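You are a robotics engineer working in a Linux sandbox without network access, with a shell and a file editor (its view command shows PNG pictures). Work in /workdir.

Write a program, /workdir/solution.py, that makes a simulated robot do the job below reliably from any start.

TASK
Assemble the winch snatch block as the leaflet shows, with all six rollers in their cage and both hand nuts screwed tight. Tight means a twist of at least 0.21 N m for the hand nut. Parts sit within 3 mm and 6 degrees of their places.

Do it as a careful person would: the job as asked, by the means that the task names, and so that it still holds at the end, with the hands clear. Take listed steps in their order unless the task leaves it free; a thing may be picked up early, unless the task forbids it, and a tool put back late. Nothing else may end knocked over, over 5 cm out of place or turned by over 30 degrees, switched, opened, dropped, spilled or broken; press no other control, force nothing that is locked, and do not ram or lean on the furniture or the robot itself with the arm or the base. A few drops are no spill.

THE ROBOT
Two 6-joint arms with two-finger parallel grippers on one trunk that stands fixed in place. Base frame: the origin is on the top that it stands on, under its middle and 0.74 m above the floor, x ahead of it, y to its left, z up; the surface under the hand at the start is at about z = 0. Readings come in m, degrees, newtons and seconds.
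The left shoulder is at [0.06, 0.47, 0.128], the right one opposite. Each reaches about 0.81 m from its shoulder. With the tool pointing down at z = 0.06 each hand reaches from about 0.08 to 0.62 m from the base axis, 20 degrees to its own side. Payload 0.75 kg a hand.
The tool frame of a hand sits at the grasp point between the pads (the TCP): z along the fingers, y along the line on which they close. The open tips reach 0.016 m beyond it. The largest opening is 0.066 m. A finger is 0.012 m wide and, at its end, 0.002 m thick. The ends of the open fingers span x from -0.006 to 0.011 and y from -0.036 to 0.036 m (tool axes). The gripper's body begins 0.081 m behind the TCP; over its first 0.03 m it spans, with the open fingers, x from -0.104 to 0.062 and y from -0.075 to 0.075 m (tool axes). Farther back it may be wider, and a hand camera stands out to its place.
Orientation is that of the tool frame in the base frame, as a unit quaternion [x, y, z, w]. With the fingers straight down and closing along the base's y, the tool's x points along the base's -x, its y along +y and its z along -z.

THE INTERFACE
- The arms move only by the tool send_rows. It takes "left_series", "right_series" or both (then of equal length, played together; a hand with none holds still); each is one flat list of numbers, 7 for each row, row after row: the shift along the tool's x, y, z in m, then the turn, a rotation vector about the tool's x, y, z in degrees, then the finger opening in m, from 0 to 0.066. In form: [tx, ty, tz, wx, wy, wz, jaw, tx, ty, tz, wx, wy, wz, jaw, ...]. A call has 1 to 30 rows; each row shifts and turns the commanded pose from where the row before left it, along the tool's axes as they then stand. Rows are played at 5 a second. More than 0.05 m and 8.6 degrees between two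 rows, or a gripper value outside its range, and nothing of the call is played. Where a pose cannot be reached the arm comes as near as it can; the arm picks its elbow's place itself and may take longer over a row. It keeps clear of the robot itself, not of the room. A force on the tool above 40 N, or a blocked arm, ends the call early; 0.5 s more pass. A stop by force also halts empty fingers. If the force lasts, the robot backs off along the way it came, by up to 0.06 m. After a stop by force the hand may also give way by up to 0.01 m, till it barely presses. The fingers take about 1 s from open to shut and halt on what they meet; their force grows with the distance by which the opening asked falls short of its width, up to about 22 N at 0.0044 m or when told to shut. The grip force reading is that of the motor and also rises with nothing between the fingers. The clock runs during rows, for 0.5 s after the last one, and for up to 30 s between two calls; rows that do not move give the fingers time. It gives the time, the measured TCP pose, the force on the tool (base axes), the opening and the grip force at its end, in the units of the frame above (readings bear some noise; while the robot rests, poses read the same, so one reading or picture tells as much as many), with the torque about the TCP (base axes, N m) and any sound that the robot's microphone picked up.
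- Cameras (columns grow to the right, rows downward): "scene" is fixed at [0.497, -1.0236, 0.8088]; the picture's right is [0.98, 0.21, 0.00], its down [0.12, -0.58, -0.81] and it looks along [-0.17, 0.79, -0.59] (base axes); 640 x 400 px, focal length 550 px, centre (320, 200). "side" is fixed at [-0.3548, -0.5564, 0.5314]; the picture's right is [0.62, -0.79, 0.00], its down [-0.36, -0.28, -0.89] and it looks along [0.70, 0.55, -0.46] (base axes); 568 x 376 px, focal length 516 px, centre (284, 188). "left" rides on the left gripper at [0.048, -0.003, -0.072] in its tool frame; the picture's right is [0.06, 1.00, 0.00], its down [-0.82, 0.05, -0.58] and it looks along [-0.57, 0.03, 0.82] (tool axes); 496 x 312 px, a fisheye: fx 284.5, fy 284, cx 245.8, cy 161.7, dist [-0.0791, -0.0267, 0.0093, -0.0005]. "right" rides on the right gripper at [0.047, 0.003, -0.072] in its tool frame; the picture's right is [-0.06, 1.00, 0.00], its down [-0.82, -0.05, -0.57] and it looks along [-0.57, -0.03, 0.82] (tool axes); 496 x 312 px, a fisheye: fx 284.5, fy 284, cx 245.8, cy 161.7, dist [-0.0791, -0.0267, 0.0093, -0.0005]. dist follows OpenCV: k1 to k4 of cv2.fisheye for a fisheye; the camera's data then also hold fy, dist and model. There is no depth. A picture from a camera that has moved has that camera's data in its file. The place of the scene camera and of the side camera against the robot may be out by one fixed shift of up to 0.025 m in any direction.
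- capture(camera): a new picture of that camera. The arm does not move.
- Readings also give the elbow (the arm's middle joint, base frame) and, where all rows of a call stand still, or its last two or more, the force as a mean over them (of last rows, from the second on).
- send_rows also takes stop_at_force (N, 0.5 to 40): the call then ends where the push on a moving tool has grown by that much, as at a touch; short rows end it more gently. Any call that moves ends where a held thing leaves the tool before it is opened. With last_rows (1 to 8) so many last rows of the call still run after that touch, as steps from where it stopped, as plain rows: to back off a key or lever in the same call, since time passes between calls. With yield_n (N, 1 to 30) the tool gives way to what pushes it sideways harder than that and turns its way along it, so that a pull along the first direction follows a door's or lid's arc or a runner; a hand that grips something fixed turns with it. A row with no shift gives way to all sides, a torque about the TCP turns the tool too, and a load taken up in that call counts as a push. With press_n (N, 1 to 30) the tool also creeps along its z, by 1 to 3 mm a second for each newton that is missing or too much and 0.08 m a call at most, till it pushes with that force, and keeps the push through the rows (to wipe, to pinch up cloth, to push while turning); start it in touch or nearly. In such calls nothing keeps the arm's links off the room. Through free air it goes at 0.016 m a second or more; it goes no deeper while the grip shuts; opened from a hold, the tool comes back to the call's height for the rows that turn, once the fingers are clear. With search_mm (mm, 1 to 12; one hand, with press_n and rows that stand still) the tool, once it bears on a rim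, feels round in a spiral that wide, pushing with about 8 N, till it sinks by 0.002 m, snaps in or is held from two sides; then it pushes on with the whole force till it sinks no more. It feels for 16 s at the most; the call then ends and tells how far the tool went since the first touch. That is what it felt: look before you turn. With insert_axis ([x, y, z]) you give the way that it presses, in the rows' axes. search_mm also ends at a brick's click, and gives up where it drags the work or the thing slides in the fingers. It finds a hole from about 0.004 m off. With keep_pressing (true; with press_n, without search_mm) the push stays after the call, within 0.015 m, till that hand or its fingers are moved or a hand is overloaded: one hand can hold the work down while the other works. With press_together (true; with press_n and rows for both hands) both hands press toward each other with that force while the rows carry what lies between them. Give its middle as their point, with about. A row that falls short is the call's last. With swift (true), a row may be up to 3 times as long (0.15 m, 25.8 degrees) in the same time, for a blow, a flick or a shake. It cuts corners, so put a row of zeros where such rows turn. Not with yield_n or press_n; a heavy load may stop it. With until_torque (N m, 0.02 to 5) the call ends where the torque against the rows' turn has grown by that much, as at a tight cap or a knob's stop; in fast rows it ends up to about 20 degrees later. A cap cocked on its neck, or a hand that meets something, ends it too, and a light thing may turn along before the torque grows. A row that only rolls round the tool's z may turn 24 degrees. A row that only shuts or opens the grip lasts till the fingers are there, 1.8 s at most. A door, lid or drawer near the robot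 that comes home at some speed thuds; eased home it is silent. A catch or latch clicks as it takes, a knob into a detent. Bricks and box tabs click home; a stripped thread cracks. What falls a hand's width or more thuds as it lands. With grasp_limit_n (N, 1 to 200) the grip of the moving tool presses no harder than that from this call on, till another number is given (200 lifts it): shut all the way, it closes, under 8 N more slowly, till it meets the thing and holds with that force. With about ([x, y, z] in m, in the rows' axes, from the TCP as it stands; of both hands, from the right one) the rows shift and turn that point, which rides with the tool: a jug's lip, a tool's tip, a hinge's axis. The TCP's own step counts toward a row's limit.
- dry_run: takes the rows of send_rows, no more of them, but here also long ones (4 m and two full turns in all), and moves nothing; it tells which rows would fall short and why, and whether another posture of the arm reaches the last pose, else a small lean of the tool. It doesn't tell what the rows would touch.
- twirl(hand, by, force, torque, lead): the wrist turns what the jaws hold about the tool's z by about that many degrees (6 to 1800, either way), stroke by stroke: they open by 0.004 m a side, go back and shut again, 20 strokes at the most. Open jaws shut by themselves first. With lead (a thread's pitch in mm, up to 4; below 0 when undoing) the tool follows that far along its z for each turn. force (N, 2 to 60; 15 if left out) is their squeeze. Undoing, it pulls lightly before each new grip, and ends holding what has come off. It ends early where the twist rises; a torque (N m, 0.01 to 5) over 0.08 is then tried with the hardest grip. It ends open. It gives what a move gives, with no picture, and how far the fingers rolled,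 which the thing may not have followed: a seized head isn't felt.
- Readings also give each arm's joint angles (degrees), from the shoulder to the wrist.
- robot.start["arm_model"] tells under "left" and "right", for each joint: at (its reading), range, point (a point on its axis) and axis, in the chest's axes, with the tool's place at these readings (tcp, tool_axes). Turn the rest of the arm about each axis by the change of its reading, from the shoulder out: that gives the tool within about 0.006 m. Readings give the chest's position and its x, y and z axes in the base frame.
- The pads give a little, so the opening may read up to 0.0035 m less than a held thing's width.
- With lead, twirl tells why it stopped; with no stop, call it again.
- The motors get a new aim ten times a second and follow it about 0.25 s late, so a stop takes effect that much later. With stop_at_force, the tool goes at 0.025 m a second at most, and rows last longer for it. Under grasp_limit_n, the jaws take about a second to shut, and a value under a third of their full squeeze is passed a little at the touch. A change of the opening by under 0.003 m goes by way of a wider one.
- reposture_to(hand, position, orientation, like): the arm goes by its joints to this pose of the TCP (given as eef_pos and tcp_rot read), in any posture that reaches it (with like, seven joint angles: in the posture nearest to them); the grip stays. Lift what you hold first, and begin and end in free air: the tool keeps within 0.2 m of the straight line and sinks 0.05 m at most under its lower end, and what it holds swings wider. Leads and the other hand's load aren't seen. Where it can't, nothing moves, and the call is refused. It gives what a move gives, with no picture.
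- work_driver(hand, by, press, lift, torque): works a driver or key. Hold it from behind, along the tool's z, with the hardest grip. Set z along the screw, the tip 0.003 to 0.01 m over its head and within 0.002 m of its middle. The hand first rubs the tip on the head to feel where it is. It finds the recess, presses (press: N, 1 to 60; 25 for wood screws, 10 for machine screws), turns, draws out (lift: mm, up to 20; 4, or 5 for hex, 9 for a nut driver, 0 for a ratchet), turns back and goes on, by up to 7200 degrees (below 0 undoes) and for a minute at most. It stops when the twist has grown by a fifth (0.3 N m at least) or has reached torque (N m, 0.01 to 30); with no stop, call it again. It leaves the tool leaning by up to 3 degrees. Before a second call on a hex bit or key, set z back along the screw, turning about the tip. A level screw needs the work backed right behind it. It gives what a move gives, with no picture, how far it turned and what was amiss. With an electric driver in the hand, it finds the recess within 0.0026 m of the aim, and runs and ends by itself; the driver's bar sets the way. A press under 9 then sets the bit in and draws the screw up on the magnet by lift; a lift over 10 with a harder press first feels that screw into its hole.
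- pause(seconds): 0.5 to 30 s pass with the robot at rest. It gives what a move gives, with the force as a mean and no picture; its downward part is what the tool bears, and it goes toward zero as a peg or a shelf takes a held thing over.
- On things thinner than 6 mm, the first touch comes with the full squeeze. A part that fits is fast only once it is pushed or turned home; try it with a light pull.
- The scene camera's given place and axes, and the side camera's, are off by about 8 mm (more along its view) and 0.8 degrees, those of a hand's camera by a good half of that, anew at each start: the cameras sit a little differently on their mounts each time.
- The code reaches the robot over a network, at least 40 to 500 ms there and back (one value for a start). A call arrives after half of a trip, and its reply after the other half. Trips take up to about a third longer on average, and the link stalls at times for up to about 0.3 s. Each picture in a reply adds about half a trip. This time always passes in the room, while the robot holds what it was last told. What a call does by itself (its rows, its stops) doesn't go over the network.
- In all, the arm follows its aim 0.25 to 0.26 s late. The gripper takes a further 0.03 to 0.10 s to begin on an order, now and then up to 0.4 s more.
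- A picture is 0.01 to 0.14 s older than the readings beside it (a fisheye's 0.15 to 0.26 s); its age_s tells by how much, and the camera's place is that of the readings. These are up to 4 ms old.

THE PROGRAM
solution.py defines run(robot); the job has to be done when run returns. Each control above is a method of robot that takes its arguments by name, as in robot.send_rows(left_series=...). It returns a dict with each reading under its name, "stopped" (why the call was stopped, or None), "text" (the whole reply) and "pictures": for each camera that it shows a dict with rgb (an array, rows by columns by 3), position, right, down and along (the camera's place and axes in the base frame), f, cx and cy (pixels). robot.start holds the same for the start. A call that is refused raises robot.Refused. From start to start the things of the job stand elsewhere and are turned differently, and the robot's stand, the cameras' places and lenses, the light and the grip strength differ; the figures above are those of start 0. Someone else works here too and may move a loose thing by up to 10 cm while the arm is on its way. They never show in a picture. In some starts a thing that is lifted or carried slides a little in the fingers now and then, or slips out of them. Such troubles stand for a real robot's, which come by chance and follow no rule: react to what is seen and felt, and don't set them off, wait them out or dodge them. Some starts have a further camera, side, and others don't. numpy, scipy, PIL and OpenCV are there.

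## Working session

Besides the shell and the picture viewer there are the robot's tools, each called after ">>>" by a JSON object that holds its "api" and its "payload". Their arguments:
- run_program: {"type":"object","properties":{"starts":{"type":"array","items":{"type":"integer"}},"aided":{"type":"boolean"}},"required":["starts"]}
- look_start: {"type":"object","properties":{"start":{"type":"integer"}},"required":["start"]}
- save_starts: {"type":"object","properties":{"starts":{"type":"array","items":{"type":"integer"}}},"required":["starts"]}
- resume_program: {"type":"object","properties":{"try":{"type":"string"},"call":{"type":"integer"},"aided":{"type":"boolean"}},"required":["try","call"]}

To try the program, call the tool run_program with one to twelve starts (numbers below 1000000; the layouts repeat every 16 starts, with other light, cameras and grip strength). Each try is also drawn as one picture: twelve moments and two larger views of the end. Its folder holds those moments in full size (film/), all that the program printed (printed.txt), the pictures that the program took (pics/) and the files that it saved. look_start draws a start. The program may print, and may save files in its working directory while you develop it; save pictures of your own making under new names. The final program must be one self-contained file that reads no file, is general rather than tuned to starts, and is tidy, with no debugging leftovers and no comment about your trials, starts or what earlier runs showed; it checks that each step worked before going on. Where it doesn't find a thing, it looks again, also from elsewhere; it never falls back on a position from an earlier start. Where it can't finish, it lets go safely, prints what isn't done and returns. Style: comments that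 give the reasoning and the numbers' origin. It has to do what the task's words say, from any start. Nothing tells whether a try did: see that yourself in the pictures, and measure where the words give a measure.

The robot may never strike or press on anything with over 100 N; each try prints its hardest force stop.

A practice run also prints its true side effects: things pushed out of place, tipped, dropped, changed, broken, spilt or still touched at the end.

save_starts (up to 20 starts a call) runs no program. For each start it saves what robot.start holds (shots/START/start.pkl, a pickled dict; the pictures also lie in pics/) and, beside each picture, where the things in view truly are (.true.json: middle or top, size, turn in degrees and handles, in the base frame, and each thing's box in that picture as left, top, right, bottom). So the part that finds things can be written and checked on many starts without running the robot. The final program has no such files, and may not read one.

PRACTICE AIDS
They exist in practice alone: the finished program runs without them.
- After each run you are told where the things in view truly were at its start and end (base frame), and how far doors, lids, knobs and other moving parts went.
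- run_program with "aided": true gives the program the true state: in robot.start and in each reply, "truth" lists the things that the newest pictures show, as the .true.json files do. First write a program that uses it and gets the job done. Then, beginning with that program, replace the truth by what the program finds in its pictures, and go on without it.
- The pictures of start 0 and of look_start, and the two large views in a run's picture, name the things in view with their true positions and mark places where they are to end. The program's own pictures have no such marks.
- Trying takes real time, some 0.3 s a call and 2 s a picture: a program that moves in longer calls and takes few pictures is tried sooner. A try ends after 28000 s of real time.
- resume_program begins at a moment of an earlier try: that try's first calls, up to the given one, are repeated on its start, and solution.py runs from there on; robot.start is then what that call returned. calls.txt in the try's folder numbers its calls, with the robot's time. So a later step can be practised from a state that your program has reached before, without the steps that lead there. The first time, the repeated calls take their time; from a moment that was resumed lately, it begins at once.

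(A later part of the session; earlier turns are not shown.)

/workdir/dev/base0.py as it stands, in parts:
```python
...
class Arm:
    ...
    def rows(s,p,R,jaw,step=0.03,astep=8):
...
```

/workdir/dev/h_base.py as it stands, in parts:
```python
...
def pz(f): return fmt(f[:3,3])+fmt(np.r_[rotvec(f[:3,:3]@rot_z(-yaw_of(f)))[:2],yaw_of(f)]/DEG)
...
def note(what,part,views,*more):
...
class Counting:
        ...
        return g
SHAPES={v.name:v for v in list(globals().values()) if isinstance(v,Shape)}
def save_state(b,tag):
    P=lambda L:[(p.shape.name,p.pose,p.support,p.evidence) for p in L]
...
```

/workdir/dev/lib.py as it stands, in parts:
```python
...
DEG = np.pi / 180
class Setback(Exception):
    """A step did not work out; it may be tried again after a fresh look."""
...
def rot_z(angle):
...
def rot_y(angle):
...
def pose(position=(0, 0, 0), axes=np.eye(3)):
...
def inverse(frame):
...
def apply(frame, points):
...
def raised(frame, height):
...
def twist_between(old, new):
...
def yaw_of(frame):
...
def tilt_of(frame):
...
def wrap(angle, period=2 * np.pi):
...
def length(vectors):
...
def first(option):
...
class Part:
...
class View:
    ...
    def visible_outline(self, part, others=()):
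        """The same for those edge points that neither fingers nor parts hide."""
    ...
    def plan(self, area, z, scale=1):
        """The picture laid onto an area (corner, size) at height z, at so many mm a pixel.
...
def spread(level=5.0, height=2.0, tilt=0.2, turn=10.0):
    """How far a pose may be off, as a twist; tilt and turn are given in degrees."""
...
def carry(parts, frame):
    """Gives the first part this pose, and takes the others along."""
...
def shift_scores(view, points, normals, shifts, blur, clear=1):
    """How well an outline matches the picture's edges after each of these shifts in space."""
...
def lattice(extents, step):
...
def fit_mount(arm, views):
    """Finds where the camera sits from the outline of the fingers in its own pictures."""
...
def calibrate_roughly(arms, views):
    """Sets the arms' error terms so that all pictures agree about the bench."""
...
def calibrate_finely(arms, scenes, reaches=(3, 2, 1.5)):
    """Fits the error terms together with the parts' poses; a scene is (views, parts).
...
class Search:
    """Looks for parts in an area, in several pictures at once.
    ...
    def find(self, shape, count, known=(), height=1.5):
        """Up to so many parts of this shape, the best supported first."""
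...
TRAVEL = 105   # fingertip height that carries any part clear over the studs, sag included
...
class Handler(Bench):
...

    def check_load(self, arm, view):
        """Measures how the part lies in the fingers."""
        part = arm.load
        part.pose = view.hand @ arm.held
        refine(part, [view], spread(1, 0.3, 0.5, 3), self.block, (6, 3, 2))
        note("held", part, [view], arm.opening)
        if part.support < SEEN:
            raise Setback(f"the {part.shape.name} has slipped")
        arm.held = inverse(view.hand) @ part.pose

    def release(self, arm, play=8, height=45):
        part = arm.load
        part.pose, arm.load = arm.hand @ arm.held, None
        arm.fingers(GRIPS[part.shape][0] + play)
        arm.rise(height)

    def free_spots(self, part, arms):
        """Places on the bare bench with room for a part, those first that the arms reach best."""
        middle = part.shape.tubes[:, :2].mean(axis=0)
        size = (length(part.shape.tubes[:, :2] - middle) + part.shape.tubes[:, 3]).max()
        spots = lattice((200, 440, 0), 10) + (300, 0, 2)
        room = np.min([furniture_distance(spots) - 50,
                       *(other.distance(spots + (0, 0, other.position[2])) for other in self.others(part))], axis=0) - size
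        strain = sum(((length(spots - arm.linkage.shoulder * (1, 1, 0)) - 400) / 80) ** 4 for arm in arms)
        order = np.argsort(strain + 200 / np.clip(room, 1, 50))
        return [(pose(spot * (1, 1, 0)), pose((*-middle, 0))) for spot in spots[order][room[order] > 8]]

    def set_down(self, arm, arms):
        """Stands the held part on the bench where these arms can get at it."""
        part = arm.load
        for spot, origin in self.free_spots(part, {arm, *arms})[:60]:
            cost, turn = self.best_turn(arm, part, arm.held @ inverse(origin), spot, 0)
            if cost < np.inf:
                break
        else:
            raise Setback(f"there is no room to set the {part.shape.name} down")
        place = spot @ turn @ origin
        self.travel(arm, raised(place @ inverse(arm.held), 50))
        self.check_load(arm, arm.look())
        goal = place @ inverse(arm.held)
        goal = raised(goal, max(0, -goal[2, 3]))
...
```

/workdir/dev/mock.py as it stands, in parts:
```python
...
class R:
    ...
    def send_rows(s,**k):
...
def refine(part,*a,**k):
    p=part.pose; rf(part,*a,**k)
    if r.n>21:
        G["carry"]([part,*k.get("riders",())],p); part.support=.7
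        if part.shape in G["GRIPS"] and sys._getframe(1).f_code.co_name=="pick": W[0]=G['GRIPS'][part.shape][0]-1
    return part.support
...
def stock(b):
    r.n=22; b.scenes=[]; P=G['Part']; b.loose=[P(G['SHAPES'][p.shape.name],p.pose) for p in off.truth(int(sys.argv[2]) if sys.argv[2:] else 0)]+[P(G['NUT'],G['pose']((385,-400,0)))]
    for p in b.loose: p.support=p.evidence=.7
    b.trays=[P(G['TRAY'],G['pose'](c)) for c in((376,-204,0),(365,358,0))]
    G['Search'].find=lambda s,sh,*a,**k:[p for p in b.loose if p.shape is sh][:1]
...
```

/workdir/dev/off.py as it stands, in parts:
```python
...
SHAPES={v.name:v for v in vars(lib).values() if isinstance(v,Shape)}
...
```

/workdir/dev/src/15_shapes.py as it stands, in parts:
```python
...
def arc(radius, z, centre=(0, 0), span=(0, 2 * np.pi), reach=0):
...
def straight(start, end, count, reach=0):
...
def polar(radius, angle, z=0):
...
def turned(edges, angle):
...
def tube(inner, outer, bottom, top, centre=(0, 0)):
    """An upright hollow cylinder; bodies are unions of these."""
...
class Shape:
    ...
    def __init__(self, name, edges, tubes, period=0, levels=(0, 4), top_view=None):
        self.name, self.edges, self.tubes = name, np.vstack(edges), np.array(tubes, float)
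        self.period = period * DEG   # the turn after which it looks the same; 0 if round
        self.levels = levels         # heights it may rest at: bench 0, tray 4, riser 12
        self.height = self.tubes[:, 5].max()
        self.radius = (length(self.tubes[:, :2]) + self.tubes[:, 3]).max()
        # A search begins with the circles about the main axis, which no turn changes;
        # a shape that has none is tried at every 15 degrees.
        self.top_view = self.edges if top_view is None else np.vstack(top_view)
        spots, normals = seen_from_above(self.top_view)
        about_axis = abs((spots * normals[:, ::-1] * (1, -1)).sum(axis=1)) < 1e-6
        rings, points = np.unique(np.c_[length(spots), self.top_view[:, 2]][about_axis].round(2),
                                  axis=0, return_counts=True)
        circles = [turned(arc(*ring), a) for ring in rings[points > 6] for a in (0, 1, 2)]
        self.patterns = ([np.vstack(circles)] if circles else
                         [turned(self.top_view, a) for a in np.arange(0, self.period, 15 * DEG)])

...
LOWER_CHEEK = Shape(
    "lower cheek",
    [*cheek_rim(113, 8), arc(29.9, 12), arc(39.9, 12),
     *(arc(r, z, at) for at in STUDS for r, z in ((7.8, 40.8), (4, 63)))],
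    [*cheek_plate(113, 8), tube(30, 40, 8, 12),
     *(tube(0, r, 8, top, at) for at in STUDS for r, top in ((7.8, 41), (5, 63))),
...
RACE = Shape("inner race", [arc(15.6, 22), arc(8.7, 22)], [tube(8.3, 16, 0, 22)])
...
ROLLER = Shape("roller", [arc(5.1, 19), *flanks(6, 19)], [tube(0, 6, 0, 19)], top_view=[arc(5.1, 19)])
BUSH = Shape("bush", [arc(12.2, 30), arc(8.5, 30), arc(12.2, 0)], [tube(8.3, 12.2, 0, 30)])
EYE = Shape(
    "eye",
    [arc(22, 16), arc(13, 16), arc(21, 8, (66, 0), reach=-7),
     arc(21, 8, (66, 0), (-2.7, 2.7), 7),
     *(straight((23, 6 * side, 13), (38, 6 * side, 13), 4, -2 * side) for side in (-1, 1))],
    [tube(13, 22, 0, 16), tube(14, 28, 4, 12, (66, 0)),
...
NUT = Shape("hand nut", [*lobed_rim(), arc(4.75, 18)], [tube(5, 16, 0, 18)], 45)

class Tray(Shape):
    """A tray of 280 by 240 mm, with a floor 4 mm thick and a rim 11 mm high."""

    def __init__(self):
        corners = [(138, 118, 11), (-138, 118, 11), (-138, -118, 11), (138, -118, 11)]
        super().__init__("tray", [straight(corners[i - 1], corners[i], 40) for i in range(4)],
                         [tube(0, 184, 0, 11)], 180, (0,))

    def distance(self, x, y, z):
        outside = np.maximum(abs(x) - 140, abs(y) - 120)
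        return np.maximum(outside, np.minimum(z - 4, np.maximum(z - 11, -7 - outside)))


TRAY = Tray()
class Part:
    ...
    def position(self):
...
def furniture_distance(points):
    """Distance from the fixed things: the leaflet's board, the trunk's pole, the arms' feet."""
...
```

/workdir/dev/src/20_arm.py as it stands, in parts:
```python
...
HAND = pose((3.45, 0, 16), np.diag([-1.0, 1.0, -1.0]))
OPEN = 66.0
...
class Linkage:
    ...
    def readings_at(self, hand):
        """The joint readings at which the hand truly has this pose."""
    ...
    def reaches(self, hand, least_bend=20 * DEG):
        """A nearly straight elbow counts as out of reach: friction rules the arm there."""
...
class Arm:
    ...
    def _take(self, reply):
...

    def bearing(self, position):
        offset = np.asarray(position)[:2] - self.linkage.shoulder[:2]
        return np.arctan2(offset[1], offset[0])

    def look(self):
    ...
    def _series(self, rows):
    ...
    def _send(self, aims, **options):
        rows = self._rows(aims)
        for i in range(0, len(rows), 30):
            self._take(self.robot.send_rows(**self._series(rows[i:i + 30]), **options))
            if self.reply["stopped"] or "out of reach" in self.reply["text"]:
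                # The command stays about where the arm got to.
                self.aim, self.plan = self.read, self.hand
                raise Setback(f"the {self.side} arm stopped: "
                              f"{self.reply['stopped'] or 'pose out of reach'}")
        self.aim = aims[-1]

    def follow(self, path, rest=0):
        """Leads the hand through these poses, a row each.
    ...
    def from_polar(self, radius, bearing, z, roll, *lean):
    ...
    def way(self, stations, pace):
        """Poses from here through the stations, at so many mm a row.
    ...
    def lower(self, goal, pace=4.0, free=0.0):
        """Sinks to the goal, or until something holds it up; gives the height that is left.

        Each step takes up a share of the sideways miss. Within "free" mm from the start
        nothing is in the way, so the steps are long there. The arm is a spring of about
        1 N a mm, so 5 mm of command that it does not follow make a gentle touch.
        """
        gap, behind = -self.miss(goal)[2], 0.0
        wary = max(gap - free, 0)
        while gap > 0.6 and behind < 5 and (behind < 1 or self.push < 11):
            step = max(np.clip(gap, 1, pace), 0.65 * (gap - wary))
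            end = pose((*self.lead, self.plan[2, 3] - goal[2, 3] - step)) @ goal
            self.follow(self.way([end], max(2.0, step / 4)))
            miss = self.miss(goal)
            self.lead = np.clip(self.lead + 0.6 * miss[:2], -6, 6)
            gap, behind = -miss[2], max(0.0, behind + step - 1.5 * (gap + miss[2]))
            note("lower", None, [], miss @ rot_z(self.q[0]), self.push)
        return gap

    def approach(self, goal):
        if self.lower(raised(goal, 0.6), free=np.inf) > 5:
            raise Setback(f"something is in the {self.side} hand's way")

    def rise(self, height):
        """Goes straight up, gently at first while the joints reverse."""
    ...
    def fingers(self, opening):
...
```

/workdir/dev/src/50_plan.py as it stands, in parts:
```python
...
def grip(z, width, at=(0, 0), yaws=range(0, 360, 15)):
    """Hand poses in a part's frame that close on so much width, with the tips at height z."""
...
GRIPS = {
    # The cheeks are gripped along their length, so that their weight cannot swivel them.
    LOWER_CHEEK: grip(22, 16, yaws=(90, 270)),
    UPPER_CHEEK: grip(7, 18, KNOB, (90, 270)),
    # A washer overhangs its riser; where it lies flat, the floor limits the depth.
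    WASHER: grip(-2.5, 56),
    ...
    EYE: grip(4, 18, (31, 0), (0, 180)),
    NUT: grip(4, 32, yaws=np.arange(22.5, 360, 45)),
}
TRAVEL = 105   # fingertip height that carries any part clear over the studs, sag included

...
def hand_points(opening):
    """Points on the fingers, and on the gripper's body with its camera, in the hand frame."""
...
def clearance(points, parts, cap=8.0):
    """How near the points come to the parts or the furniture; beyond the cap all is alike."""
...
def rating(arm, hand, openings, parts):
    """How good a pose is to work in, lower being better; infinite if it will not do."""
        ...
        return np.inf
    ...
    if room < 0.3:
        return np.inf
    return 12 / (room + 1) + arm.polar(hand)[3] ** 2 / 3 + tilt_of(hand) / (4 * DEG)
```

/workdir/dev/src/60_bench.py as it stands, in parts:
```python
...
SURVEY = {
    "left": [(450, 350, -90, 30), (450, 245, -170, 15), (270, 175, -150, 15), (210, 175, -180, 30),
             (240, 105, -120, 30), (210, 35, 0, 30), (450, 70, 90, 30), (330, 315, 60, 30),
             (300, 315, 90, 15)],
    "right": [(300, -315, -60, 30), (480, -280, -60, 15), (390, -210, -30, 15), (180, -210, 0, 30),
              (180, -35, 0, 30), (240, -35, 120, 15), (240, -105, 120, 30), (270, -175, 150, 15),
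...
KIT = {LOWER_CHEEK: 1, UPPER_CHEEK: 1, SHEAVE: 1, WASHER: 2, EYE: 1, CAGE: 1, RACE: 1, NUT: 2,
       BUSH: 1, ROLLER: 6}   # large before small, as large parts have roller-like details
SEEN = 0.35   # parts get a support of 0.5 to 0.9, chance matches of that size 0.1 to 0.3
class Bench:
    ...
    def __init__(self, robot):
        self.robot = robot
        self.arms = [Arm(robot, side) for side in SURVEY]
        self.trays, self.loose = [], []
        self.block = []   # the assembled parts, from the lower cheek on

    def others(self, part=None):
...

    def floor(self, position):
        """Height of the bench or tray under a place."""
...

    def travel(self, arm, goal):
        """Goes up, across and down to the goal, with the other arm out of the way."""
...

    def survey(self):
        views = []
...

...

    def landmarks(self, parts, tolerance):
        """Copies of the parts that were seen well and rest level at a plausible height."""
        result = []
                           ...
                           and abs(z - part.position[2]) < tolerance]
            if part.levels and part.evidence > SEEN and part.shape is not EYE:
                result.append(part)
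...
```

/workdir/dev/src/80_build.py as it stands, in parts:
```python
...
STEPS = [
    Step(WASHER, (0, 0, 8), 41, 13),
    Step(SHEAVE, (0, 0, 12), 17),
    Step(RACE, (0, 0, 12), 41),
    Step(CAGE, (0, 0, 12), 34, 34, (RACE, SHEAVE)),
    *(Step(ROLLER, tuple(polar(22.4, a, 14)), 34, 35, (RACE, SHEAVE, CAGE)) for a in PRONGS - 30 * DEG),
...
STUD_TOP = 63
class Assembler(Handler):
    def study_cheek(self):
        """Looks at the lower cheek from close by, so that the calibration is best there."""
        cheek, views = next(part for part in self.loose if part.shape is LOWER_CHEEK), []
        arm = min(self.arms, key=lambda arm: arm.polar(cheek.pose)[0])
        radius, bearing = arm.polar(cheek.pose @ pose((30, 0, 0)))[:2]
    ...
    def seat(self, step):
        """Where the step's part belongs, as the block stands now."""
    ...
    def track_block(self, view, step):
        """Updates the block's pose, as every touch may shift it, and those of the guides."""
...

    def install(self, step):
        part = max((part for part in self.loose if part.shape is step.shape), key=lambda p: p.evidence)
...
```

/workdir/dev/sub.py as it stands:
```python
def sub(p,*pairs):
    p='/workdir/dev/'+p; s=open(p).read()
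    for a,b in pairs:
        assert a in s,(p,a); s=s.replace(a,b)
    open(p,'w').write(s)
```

View /workdir/v/a.png

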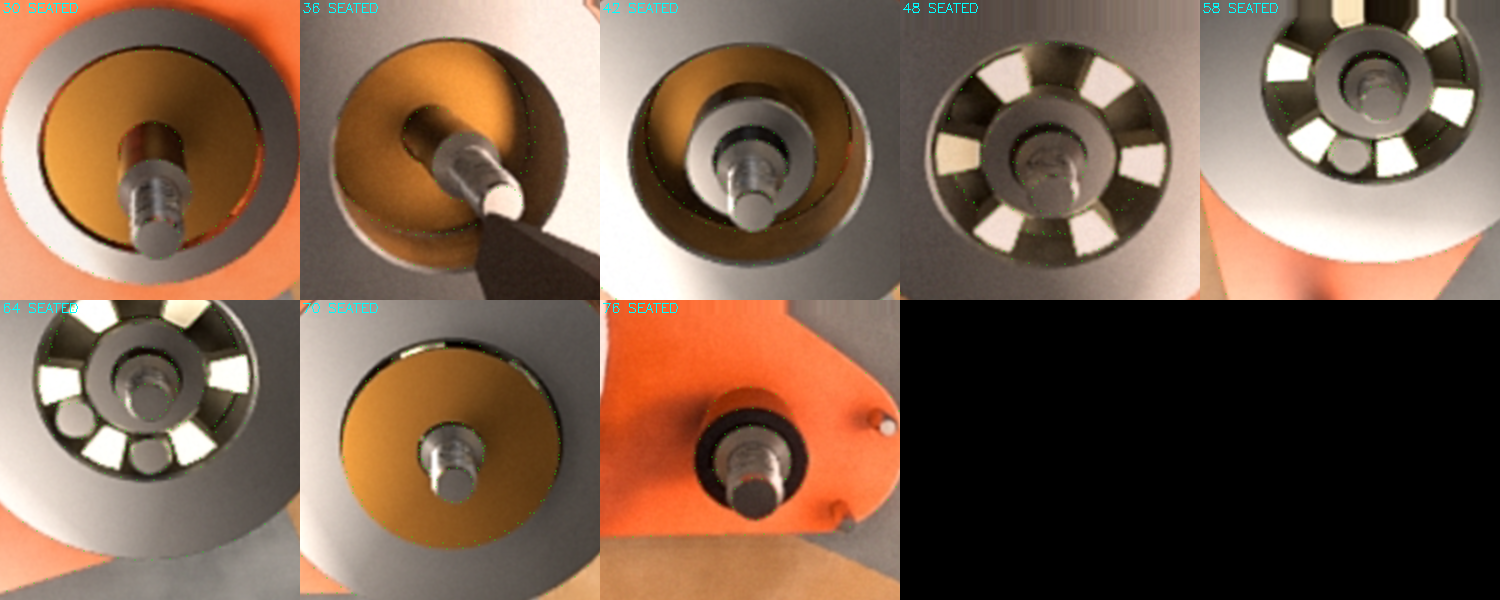

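```bash
cd /workdir && cat > /tmp/e.py <<'E'
from sub import sub
def between(f,a,b=None):
    s=open('/workdir/dev/src/'+f).read(); i=s.index(a); return s[i:s.index(b,i)] if b else s[i:]
sub('src/15_shapes.py',("        self.height = self.tubes[:, 5].max()\n","        self.upright = self\n        self.height = self.tubes[:, 5].max()\n"),
("class Tray(Shape):",'''class Lying(Shape):
    """A round part that has fallen over. Its origin is on the floor under its middle."""

    def __init__(self, upright):
        inner, r, _, height = upright.tubes[0, 2:]
        half = height / 2
        self.tipped = pose((-half, 0, r), rot_y(90 * DEG))
        rims = np.vstack([arc(radius, height) for radius in (inner + 0.4, r - 0.5) if radius > 0])
        end = np.c_[apply(self.tipped, rims[:, :3]), rims[:, 3:6] @ rot_y(90 * DEG).T, rims[:, 6]]
        sides = [straight((1 - half, 0, r), (half - 1, 0, r), 10, side * r) for side in (-1, 1)]
        crests = [straight((x, -0.8 * r, 1.8 * r), (x, 0.8 * r, 1.8 * r), 6) for x in (-half, half)]
        super().__init__(upright.name, [end, turned(end, np.pi), *sides],
                         [tube(0, r, 0, 2 * r, (x, 0)) for x in (-half / 2, half / 2)],
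                         180, top_view=sides + crests)
        self.upright = upright

    def distance(self, x, y, z):
        return self.upright.distance(self.tipped[2, 3] - z, y, x - self.tipped[0, 3])


LYING = {shape: Lying(shape) for shape in (RACE, ROLLER, BUSH, NUT)}


class Tray(Shape):'''))
sub('src/20_arm.py',(between('20_arm.py',"        Each step takes up a share","    def approach"),'''        Each step takes up half of the sideways miss. Within "free" mm from the start nothing
        is in the way, so the steps are long there. A touch shows in two ways at once: the hand
        falls behind its command, and the force grows, by about 1 N for each mm of that.
        """
        gap, behind, pushes = -self.miss(goal)[2], 0.0, [4.0]
        wary = max(gap - free, 0)
        while gap > 0.6 and behind < 16 and (behind < 2 or self.push < np.median(pushes) + 5):
            step = max(np.clip(gap, 1, pace), 0.65 * (gap - wary))
            end = pose((*self.lead, self.plan[2, 3] - goal[2, 3] - step)) @ goal
            self.follow(self.way([end], max(2.1, step / 4)))
            miss = self.miss(goal)
            self.lead = np.clip(self.lead + miss[:2] / 2, -6, 6)
            gap, behind = -miss[2], max(0.0, behind + min(step, pace) - 1.5 * (gap + miss[2]))
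            pushes += [self.push] * (behind == 0)
            note("lower", None, [], miss @ rot_z(self.q[0]), self.push)
        return gap

'''.replace("[self.push] * (behind == 0)","[] if behind else [self.push]")),
('''            self._take(self.robot.send_rows(**self._series(rows[i:i + 30]), **options))
''','''            try:
                self._take(self.robot.send_rows(**self._series(rows[i:i + 30]), **options))
            except self.robot.Refused as refusal:
                raise Setback(f"the {self.side} arm refused a move: {refusal}") from refusal
'''))
sub('src/50_plan.py',('''    # The cheeks are gripped along their length, so that their weight cannot swivel them.
    LOWER_CHEEK: grip(22, 16, yaws=(90, 270)),
''','''    # The cheek is gripped along its length, so that its weight cannot swivel it.
'''),
("    NUT: grip(4, 32, yaws=np.arange(22.5, 360, 45)),\n}\n",'''    # A nut has to lie on the wrist's axis, which is not quite the fingertips' middle.
    NUT: (32, [turn @ pose((-HAND[0, 3], 0, 0)) for turn in grip(4, 0, yaws=range(0, 360, 45))[1]]),
}
GRIPS.update({lying: grip(lying.height / 2 - 3, GRIPS[shape][0], yaws=(0, 180))
              for shape, lying in LYING.items()})
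'''.replace("range(0, 360, 45)","np.arange(22.5, 360, 45)")),
("    return 12 / (room + 1) + arm.polar(hand)[3] ** 2 / 3 + tilt_of(hand) / (4 * DEG)",
'''    stretch = 45 * DEG / (arm.linkage.readings_at(hand)[2] - arm.linkage.crank)
    return 12 / (room + 1) + arm.polar(hand)[3] ** 2 / 3 + tilt_of(hand) / (4 * DEG) + stretch ** 3'''))
sub('src/60_bench.py',("        self.trays, self.loose = [], []\n","        self.trays, self.loose = [], []\n        self.mirages = []   # what looked like a part from afar, but not from close by\n"),
(between('60_bench.py',"    def survey","    def landmarks"),'''    def survey(self, turn=0):
        views = []
        for arm in self.arms:
            for x, y, yaw, lean in SURVEY[arm.side]:
                self.travel(arm, pose((x, y, 180), rot_z((yaw + turn) * DEG) @ rot_y(lean * DEG)))
                views.append(arm.look())
        return views

    def look_round(self, position):
        """A search in pictures from above a place, which reach some 120 mm beyond it."""
        arm = min(self.arms, key=lambda arm: arm.polar(pose(position))[0])
        radius, bearing = arm.polar(pose(position))[:2]
        views = []
        for roll in np.array([-144, -72, 0, 72, 144]) * DEG:
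            stations = (arm.from_polar(np.clip(radius, 220, 500) - back, bearing, 150, roll)
                        @ pose((-25, 0, 0)) for back in range(0, 120, 20))
            for hand in stations:
                if arm.linkage.reaches(hand) and clearance(apply(hand, hand_points(OPEN)), ()) > 5:
                    self.travel(arm, hand)
                    views.append(arm.look())
                    break
        return Search(views, (position[:2] - 160, (320, 320)))

    def restock(self, search, height=2):
        """Adds those of the missing parts that the search shows, upright or fallen over."""
        for shape, count in KIT.items():
            for kind in filter(None, (shape, LYING.get(shape))):
                known = self.loose + self.block
                missing = count - sum(part.shape.upright is shape for part in known)
                known += [part for part in self.mirages if part.shape is kind]
                if missing:
                    found = search.find(kind, missing, known, height)
                    self.loose += [part for part in found if part.evidence > SEEN]
                    for part in found:
                        note("found", part, [], part.evidence, kind is not shape)

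    def take_stock(self):
        """Calibrates both arms on a survey, and finds the trays and the parts in it."""
        views = self.survey()
        for arm in self.arms:
            fit_mount(arm, [view for view in views if view.arm is arm])
        calibrate_roughly(self.arms, views)
        # The parts that are found serve to calibrate better, which makes a second search surer.
        for height in (6, 2):
            search = Search(views)
            self.trays, self.loose = search.find(TRAY, 2, height=height), []
            self.restock(search, height)
            self.scenes = [(views, self.landmarks(self.loose, 1.5 * height))]
            calibrate_finely(self.arms, self.scenes)

'''),
("if part.levels and part.evidence > SEEN and part.shape is not EYE:","if part.levels and part.shape is not EYE:"),
("Copies of the parts that were seen well and rest","Copies of the parts that rest"))
E
./py /tmp/e.py
cat > dev/src/70_handle.py <<'E'
# ----------------------------------------------------------------------- handling parts

# How far the hand can lean over the bench, towards its camera and away from it.
STEEPEST = np.array([-50, 34]) * DEG


def locate(parts, view, others, extent):
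    """Slides parts over the bench, as one, to where the picture shows them best."""
    points, _, normals = map(np.concatenate, zip(*(view.visible_outline(p, others) for p in parts)))
    if len(points):
        shifts = lattice((extent, extent, 0), 0.7)
        scores = shift_scores(view, points, normals, shifts, 1.5, view.clear)
        carry(parts, pose(shifts[scores.argmax()]) @ parts[0].pose)


def turns(period):
    """A full circle of turns in steps of this period; with none, in steps of 15 degrees."""
    return [pose(axes=rot_z(a)) for a in np.arange(0, 2 * np.pi - 1e-6, period or 15 * DEG)]


class Grip(NamedTuple):
    cost: float
    arm: Arm
    hold: np.ndarray   # the hand's pose in the part's frame
    opening: float     # of the fingers on their way in


class Handler(Bench):
    """Picks parts up and sets them down."""

    def grips(self, part, arms, leans=(0,)):
        """The usable grips, best first."""
        width, holds = GRIPS[part.shape]
        lowest, result = self.floor(part.position) + 0.3 - part.position[2], []
        for arm, hold, lean, play in itertools.product(arms, holds, leans, (14, 7)):
            hold = hold @ pose((0, 0, 2), rot_y(lean)) @ pose((0, 0, -2))
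            hold[2, 3] = max(hold[2, 3], lowest + 5 * abs(np.sin(lean)))
            opening = min(width + play, OPEN)
            cost = rating(arm, part.pose @ hold, (width, opening), self.others(part)) + 7 / play
            if cost < np.inf:
                result.append(Grip(cost, arm, hold, opening))
        return sorted(result, key=first)

    def best_turn(self, arm, part, hold, place):
        """The rating of the handiest way to bring a part to a place, and its turn there."""
        opening = GRIPS[part.shape][0] + 5
        return min(((rating(arm, raised(place @ turn @ hold, 4), (opening,), self.others(part)), turn)
                    for turn in turns(part.shape.period)), key=first)

    def pick(self, part, grip):
        _, arm, hold, opening = grip
        note("pick", part, [], arm.side, grip.cost, arm.polar(part.pose @ hold)[0], tilt_of(hold) / DEG)
        width, others = GRIPS[part.shape][0], self.others(part)

        def sight(extent):
            view = arm.look()
            locate([part], view, others, extent)
            refine(part, [view], spread(3, 0.7, 1.5 if part.shape is EYE else 0.2), others)
            note("sighted", part, [view])
            if part.support < SEEN:
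                raise Setback(f"the {part.shape.name} is not where it was")

        # One picture shows the whole part, and a second shows it from just above.
        arm.jaw = OPEN
        self.travel(arm, raised(part.pose @ hold, 45 + min(part.shape.radius, 60)))
        sight(5)
        arm.approach(raised(part.pose @ hold, min(part.shape.height - hold[2, 3] + 8, 22)))
        sight(2.5)
        arm.fingers(opening)
        if arm.lower(part.pose @ hold) > 2.5:
            raise Setback(f"the fingers met something on their way round the {part.shape.name}")
        arm.fingers(0)
        if not arm.grips(width):
            arm.fingers(opening)
            raise Setback(f"the fingers did not close on the {part.shape.name}")
        held = inverse(arm.hand) @ part.pose
        # The fingers have centred the part between them.
        arm.load, arm.held = part, pose((0, -apply(held, hold[:3, 3])[1], 0)) @ held
        note("closed", None, [], pz(arm.held), arm.opening)
        arm.rise(25)

    def release(self, arm, play=8):
        part = arm.load
        part.pose, arm.load = arm.hand @ arm.held, None
        arm.fingers(GRIPS[part.shape][0] + play)
        arm.rise(45)

    def free_places(self, part, hold, arms):
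        """Poses on the bare bench with room for the part; first those that suit the arms."""
        spots = lattice((200, 440, 0), 10) + (300, 0, 0)
        places = [turn @ pose((*-hold[:2, 3], 0)) for turn in turns(0)]
        strain = sum(((length(spots - arm.linkage.shoulder * (1, 1, 0)) - 400) / 80) ** 4 for arm in arms)
        options = []
        for place in places:
            centres = spots[:, None] + apply(place, part.shape.tubes[:, :3] * (1, 1, 0) if False else np.c_[part.shape.tubes[:, :2], np.full(len(part.shape.tubes), 2)])
            room = (np.min([furniture_distance(centres) - 20,
                            *(other.distance(centres + (0, 0, other.position[2])) for other in self.others(part))],
                           axis=0) - part.shape.tubes[:, 3]).min(axis=1)
            options += [(cost + 200 / min(free, 40), pose(spot) @ place)
                        for spot, cost, free in zip(spots, strain, room) if free > 8 and cost < 200]
        return [place for _, place in sorted(options, key=first)]
E
echo
```

```text
(no output)
```

```bash
cd /workdir && cat > /tmp/e.py <<'E'
from sub import sub
def between(f,a,b=None):
    s=open('/workdir/dev/src/'+f).read(); i=s.index(a); return s[i:s.index(b,i)] if b else s[i:]
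sub('src/70_handle.py',(between('70_handle.py',"    def free_places"),'''    def free_places(self, part, taker):
        """Random poses on the bare bench with room for the part, and their cost; best first."""
        spots = self.dice.uniform((100, -440, 0), (500, 440, 0), (6000, 3))
        grip_point = GRIPS[part.shape][1][0][:2, 3] * bool(part.shape.period)
        places = np.array([pose(spot, rot_z(self.dice.uniform(0, 2 * np.pi))) for spot in spots])
        places = places @ pose((*-grip_point, 0))
        room = np.inf
        for x, y, _, radius, *_ in part.shape.tubes:
            centres = (places @ (x, y, 2, 1))[:, :3]
            nearest = np.min([other.distance(centres + (0, 0, other.position[2]))
                              for other in self.others(part)], axis=0)
            room = np.minimum(room, np.minimum(nearest, furniture_distance(centres) - 20) - radius)
        reach = length((spots - taker.linkage.shoulder)[:, :2])
        costs = ((reach - 400) / 100) ** 4 + 60 / np.clip(room, 1, 40)
        return [(costs[i], places[i]) for i in np.argsort(costs) if room[i] > 8]

    def set_down(self, arm, taker):
        """Stands the held part on the bench, where the taking arm can get at it."""
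        part, hold = arm.load, inverse(arm.held)
        # A part that was picked up lying stays some degrees aslant, and rocks upright when let go.
        lean = np.arctan2(-hold[2, 0], hold[2, 2])
        hold = hold @ pose(axes=rot_y(np.clip(lean, *STEEPEST) - lean))
        hold[2, 3] = max(hold[2, 3], 0)
        openings = (GRIPS[part.shape][0] + 8,)
        options = ((cost + rating(arm, place @ hold, openings, self.others(part)), place @ hold)
                   for cost, place in self.free_places(part, taker))
        usable = list(itertools.islice((option for option in options if option[0] < np.inf), 40))
        if not usable:
            raise Setback(f"there is no room to set the {part.shape.name} down")
        goal = min(usable, key=first)[1]
        self.travel(arm, raised(goal, 45))
        left = arm.lower(raised(goal, -8), pace=3, free=36)
        self.release(arm)
        note("setdown", part, [], left - 8)
        part.pose = pose((*part.position[:2], 0), rot_z(yaw_of(part.pose)))

    def fetch(self, part, place, leans):
        """Picks the part up with a hand that can bring it to the place, and gives that arm.

        If no hand can do both, or the part has fallen over, it is first stood somewhere else.
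        """
        taker = self.nearest_arm(place)
        for _ in range(4):
            fallen = part.shape is not part.shape.upright
            grips = self.grips(part, self.arms, STEEPEST if fallen else leans)
            if fallen and grips:
                arm = grips[0].arm
                self.pick(part, grips[0])
                arm.held = min((arm.held @ turn @ part.shape.tipped for turn in turns(np.pi)), key=tilt_of)
                part.shape = part.shape.upright
            else:
                grip = self.through_grip(part, place, grips)
                if grip:
                    self.pick(part, grip)
                    return grip.arm
                grips = (self.grips(part, [taker], FERRY_LEANS) or self.grips(part, self.arms, FERRY_LEANS))
                if not grips:
                    break
                arm = grips[0].arm
                self.pick(part, grips[0])
            self.set_down(arm, taker)
        raise Setback(f"there is no way to grip the {part.shape.name}")

    def through_grip(self, part, place, grips):
        """The grip that serves best both for picking the part up and at the place, if any."""
        best, placing = Grip(20, None, None, 0), {}
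        for grip in grips:
            # Grips that differ only by a turn of the part into itself place it alike.
            kind = (grip.arm, *inverse(grip.hold)[:3, 2:].round(1).flat, round(wrap(yaw_of(grip.hold), part.shape.period or DEG), 1))
            if kind not in placing:
                placing[kind] = self.best_turn(grip.arm, part, grip.hold, place)[0]
            best = min(best, grip._replace(cost=grip.cost + placing[kind]), key=first)
        return best.arm and best
'''),
("STEEPEST = np.array([-50, 34]) * DEG\n","STEEPEST = np.array([-50, 34]) * DEG\n# A leaning hand reaches 3.7 mm farther for each degree.\nFERRY_LEANS = np.array([0, -12, 12, -24, 24, 34]) * DEG\n"))
sub('src/20_arm.py',("    def bearing(self",'''    def grips(self, width):
        """Whether the fingers are shut on something this wide; their pads give by up to 3.5 mm."""
        return self.jaw == 0 and width - 4 < self.opening < width + 2

    def bearing(self'''))
sub('src/60_bench.py',("        self.block = []   #","        self.dice = np.random.default_rng(0)\n        self.block = []   #"),
("    def floor(self",'''    def nearest_arm(self, place):
        return min(self.arms, key=lambda arm: arm.polar(place)[0])

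    def floor(self'''),
("    def look_round(self, position):","    def look_round(self, place):"),
("        arm = min(self.arms, key=lambda arm: arm.polar(pose(position))[0])\n        radius, bearing = arm.polar(pose(position))[:2]\n","        arm = self.nearest_arm(place)\n        radius, bearing = arm.polar(place)[:2]\n"),
("(position[:2] - 160,","(place[:2, 3] - 160,"))
sub('src/80_build.py',("arm = min(self.arms, key=lambda arm: arm.polar(cheek.pose)[0])","arm = self.nearest_arm(cheek.pose)"),
(between('80_build.py',"    def install"),'''    def check_load(self, arm, view):
        """Measures how the part lies in the fingers."""
        part = arm.load
        slid = Part(part.shape, view.hand @ arm.held)
        part.pose = slid.pose
        refine(part, [view], spread(1, 0.3, 0.3, 3), self.block, (6, 3, 2))
        locate([slid], view, self.block, 6)
        refine(slid, [view], spread(3, 4, 4, 5), self.block, (6, 4, 3, 2))
        note("held", part, [view], arm.opening, slid.support, twist_between(arm.held, inverse(view.hand) @ slid.pose) / (1, 1, 1, DEG, DEG, DEG))
        if part.support < SEEN:
            raise Setback(f"the {part.shape.name} has slipped")
        arm.held = inverse(view.hand) @ part.pose

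    def install(self, step, part):
        leans = np.array([0, -12, 12] if step.shape in (RACE, ROLLER, BUSH, EYE) else [0]) * DEG
        arm = self.fetch(part, raised(self.seat(step), 10), leans)
        hold = inverse(arm.held)
        drop = max(-1.0, step.tips + 5 * np.sin(tilt_of(hold)) - step.seat[2] - hold[2, 3])
        arm.held = arm.held @ inverse(self.best_turn(arm, part, hold, raised(self.seat(step), drop))[1])

        def hand_at(height):
            return raised(self.seat(step), height - step.seat[2]) @ inverse(arm.held)

        def sight():
            view = arm.look()
            self.check_load(arm, view)
            self.track_block(view, step)

        self.travel(arm, hand_at(STUD_TOP + 30))
        arm.approach(hand_at(STUD_TOP + 9))
        sight()
        arm.lower(hand_at(step.gate + 10), pace=8)
        for attempt in range(8):
            sight()
            aside = pose(polar(0.6 * (attempt > 1), attempt * 2.4))
            short = arm.lower(aside @ hand_at(step.gate - 5), pace=3)
            if short < 2:
                short = arm.lower(hand_at(step.seat[2] + drop))
            note("SHORT", None, [], part.shape.name, attempt, (arm.hand @ arm.held)[2, 3] - self.block[0].position[2])
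            if -arm.miss(hand_at(step.seat[2] + drop))[2] < 3:
                break
            arm.rise(10)
        else:
            raise Setback(f"the {part.shape.name} does not go in")
        self.release(arm, 5)
        arm.jaw = OPEN
        arm.rise(10)
        view = arm.look()
        part.pose = self.seat(step)
        self.loose.remove(part)
        self.block.append(part)
        self.track_block(view, step)
        refine(part, [view], spread(1, 1, 1, 5), self.block)
        note("SEATED", self.block[::-1], [view], pz(inverse(self.block[0].pose) @ part.pose))

    def take(self, shape):
        """A loose part of this shape; if none is known, the bench is surveyed afresh."""
        for turn in (12, -12, None):
            parts = [part for part in self.loose if part.shape.upright is shape]
            if parts:
                return max(parts, key=lambda part: part.evidence)
            if turn:
                self.restock(Search(self.survey(turn)))
        raise LookupError(f"no {shape.name} is to be seen")

    def recover(self, part):
        """Frees the hands after a setback, and looks for the part that was being handled."""
        for arm in self.arms:
            if arm.load:
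                part.pose = arm.hand @ arm.held
                arm.fingers(0)
                if arm.opening < 3:
                    arm.load = None
            if arm.hand[2, 3] < TRAVEL - 10:
                arm.rise(TRAVEL - arm.hand[2, 3])
            if arm.load:
                self.set_down(arm, arm)
            arm.jaw = OPEN
        if part in self.loose:
            self.loose.remove(part)
            self.restock(self.look_round(part.pose))

    def persist(self, task, step):
        for _ in range(5):
            part = self.take(step.shape)
            try:
                return task(step, part)
            except Setback as setback:
                note("SETBACK", None, [], setback)
                self.recover(part)
        raise LookupError(f"the {step.shape.name} would not go in")
'''))
sub('h_base.py',("SHAPES={v.name:v for v in list(globals().values()) if isinstance(v,Shape)}","SHAPES={v.name:v for v in list(globals().values()) if isinstance(v,Shape)}\nfor v in LYING.values(): v.name='lying '+v.name; SHAPES[v.name]=v"),
("b.scenes=[];","b.scenes=[]; b.mirages=[]; b.dice=np.random.default_rng(0);"))
sub('off.py',("def restock(","for v in LYING.values(): v.name='lying '+v.name; SHAPES[v.name]=v\ndef restock("))
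E
./py /tmp/e.py; cat > dev/h_asm.py <<'E'
def main(robot):
    pickle.dump(robot.start,open('start.pkl','wb'))
    b=Assembler(Counting(robot)); b.take_stock()
    save_state(b,'stock')
    b.study_cheek(); save_state(b,'s0')
    for i,step in enumerate(STEPS):
        b.persist(b.install,step); save_state(b,f's{i+1}')
E
sed -i 's/sys._getframe(1).f_code.co_name=="pick"/sys._getframe(2).f_code.co_name=="pick"/' dev/mock.py
dev/build.sh h_base.py h_asm.py; time ./py dev/mock.py 009_start0 6; grep -E "pick|setdown|SETB|Error|line" /tmp/mock/log.txt | cut -c1-150; tail -1 /tmp/mock/log.txt
```

```text
c9 pick washer s0.70 [333.0 -211.0 12.0][0.0 0.0 -90.0] right 3.81 376.45 0.00
c47 pick sheave s0.70 [303.0 397.0 4.0][0.0 0.0 -90.0] left 3.64 247.54 0.00
c85 pick inner race s0.70 [316.0 -284.0 4.0][0.0 0.0 149.0] right 3.90 316.58 0.00
c126 pick cage s0.70 [179.0 202.0 0.0][0.0 0.0 78.0] left 3.63 293.18 0.00
c162 pick roller s0.70 [176.0 -104.0 0.0][0.0 0.0 25.0] right 4.40 384.07 0.00
c197 pick roller s0.70 [180.0 -248.0 0.0][0.0 0.0 55.0] right 4.38 252.49 0.00
c231 pick roller s0.70 [309.0 -376.0 0.0][0.0 0.0 30.0] right 4.31 266.28 0.00
c265 pick roller s0.70 [404.0 -217.0 4.0][0.0 0.0 -159.0] right 4.48 427.16 0.00
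c299 pick roller s0.70 [405.0 -156.0 4.0][0.0 0.0 -94.0] right 4.00 466.64 0.00
c333 pick roller s0.70 [471.0 -20.0 0.0][0.0 0.0 91.0] right 12.55 609.95 12.00
c367 pick washer s0.70 [333.0 -133.0 12.0][0.0 0.0 -90.0] right 3.94 433.84 0.00
c399 pick bush s0.70 [466.0 135.0 0.0][0.0 0.0 67.0] left 4.46 526.38 0.00
c441 pick eye s0.70 [469.0 -170.0 3.0][0.0 0.0 -90.0] right 14.06 489.44 12.00
c480 pick upper cheek s0.70 [437.0 384.0 12.0][0.0 0.0 -90.0] left 6.22 400.00 0.00
c516 STATE s14 cpu 15
real	0m30.172s
user	0m14.984s
sys	0m0.204s
```

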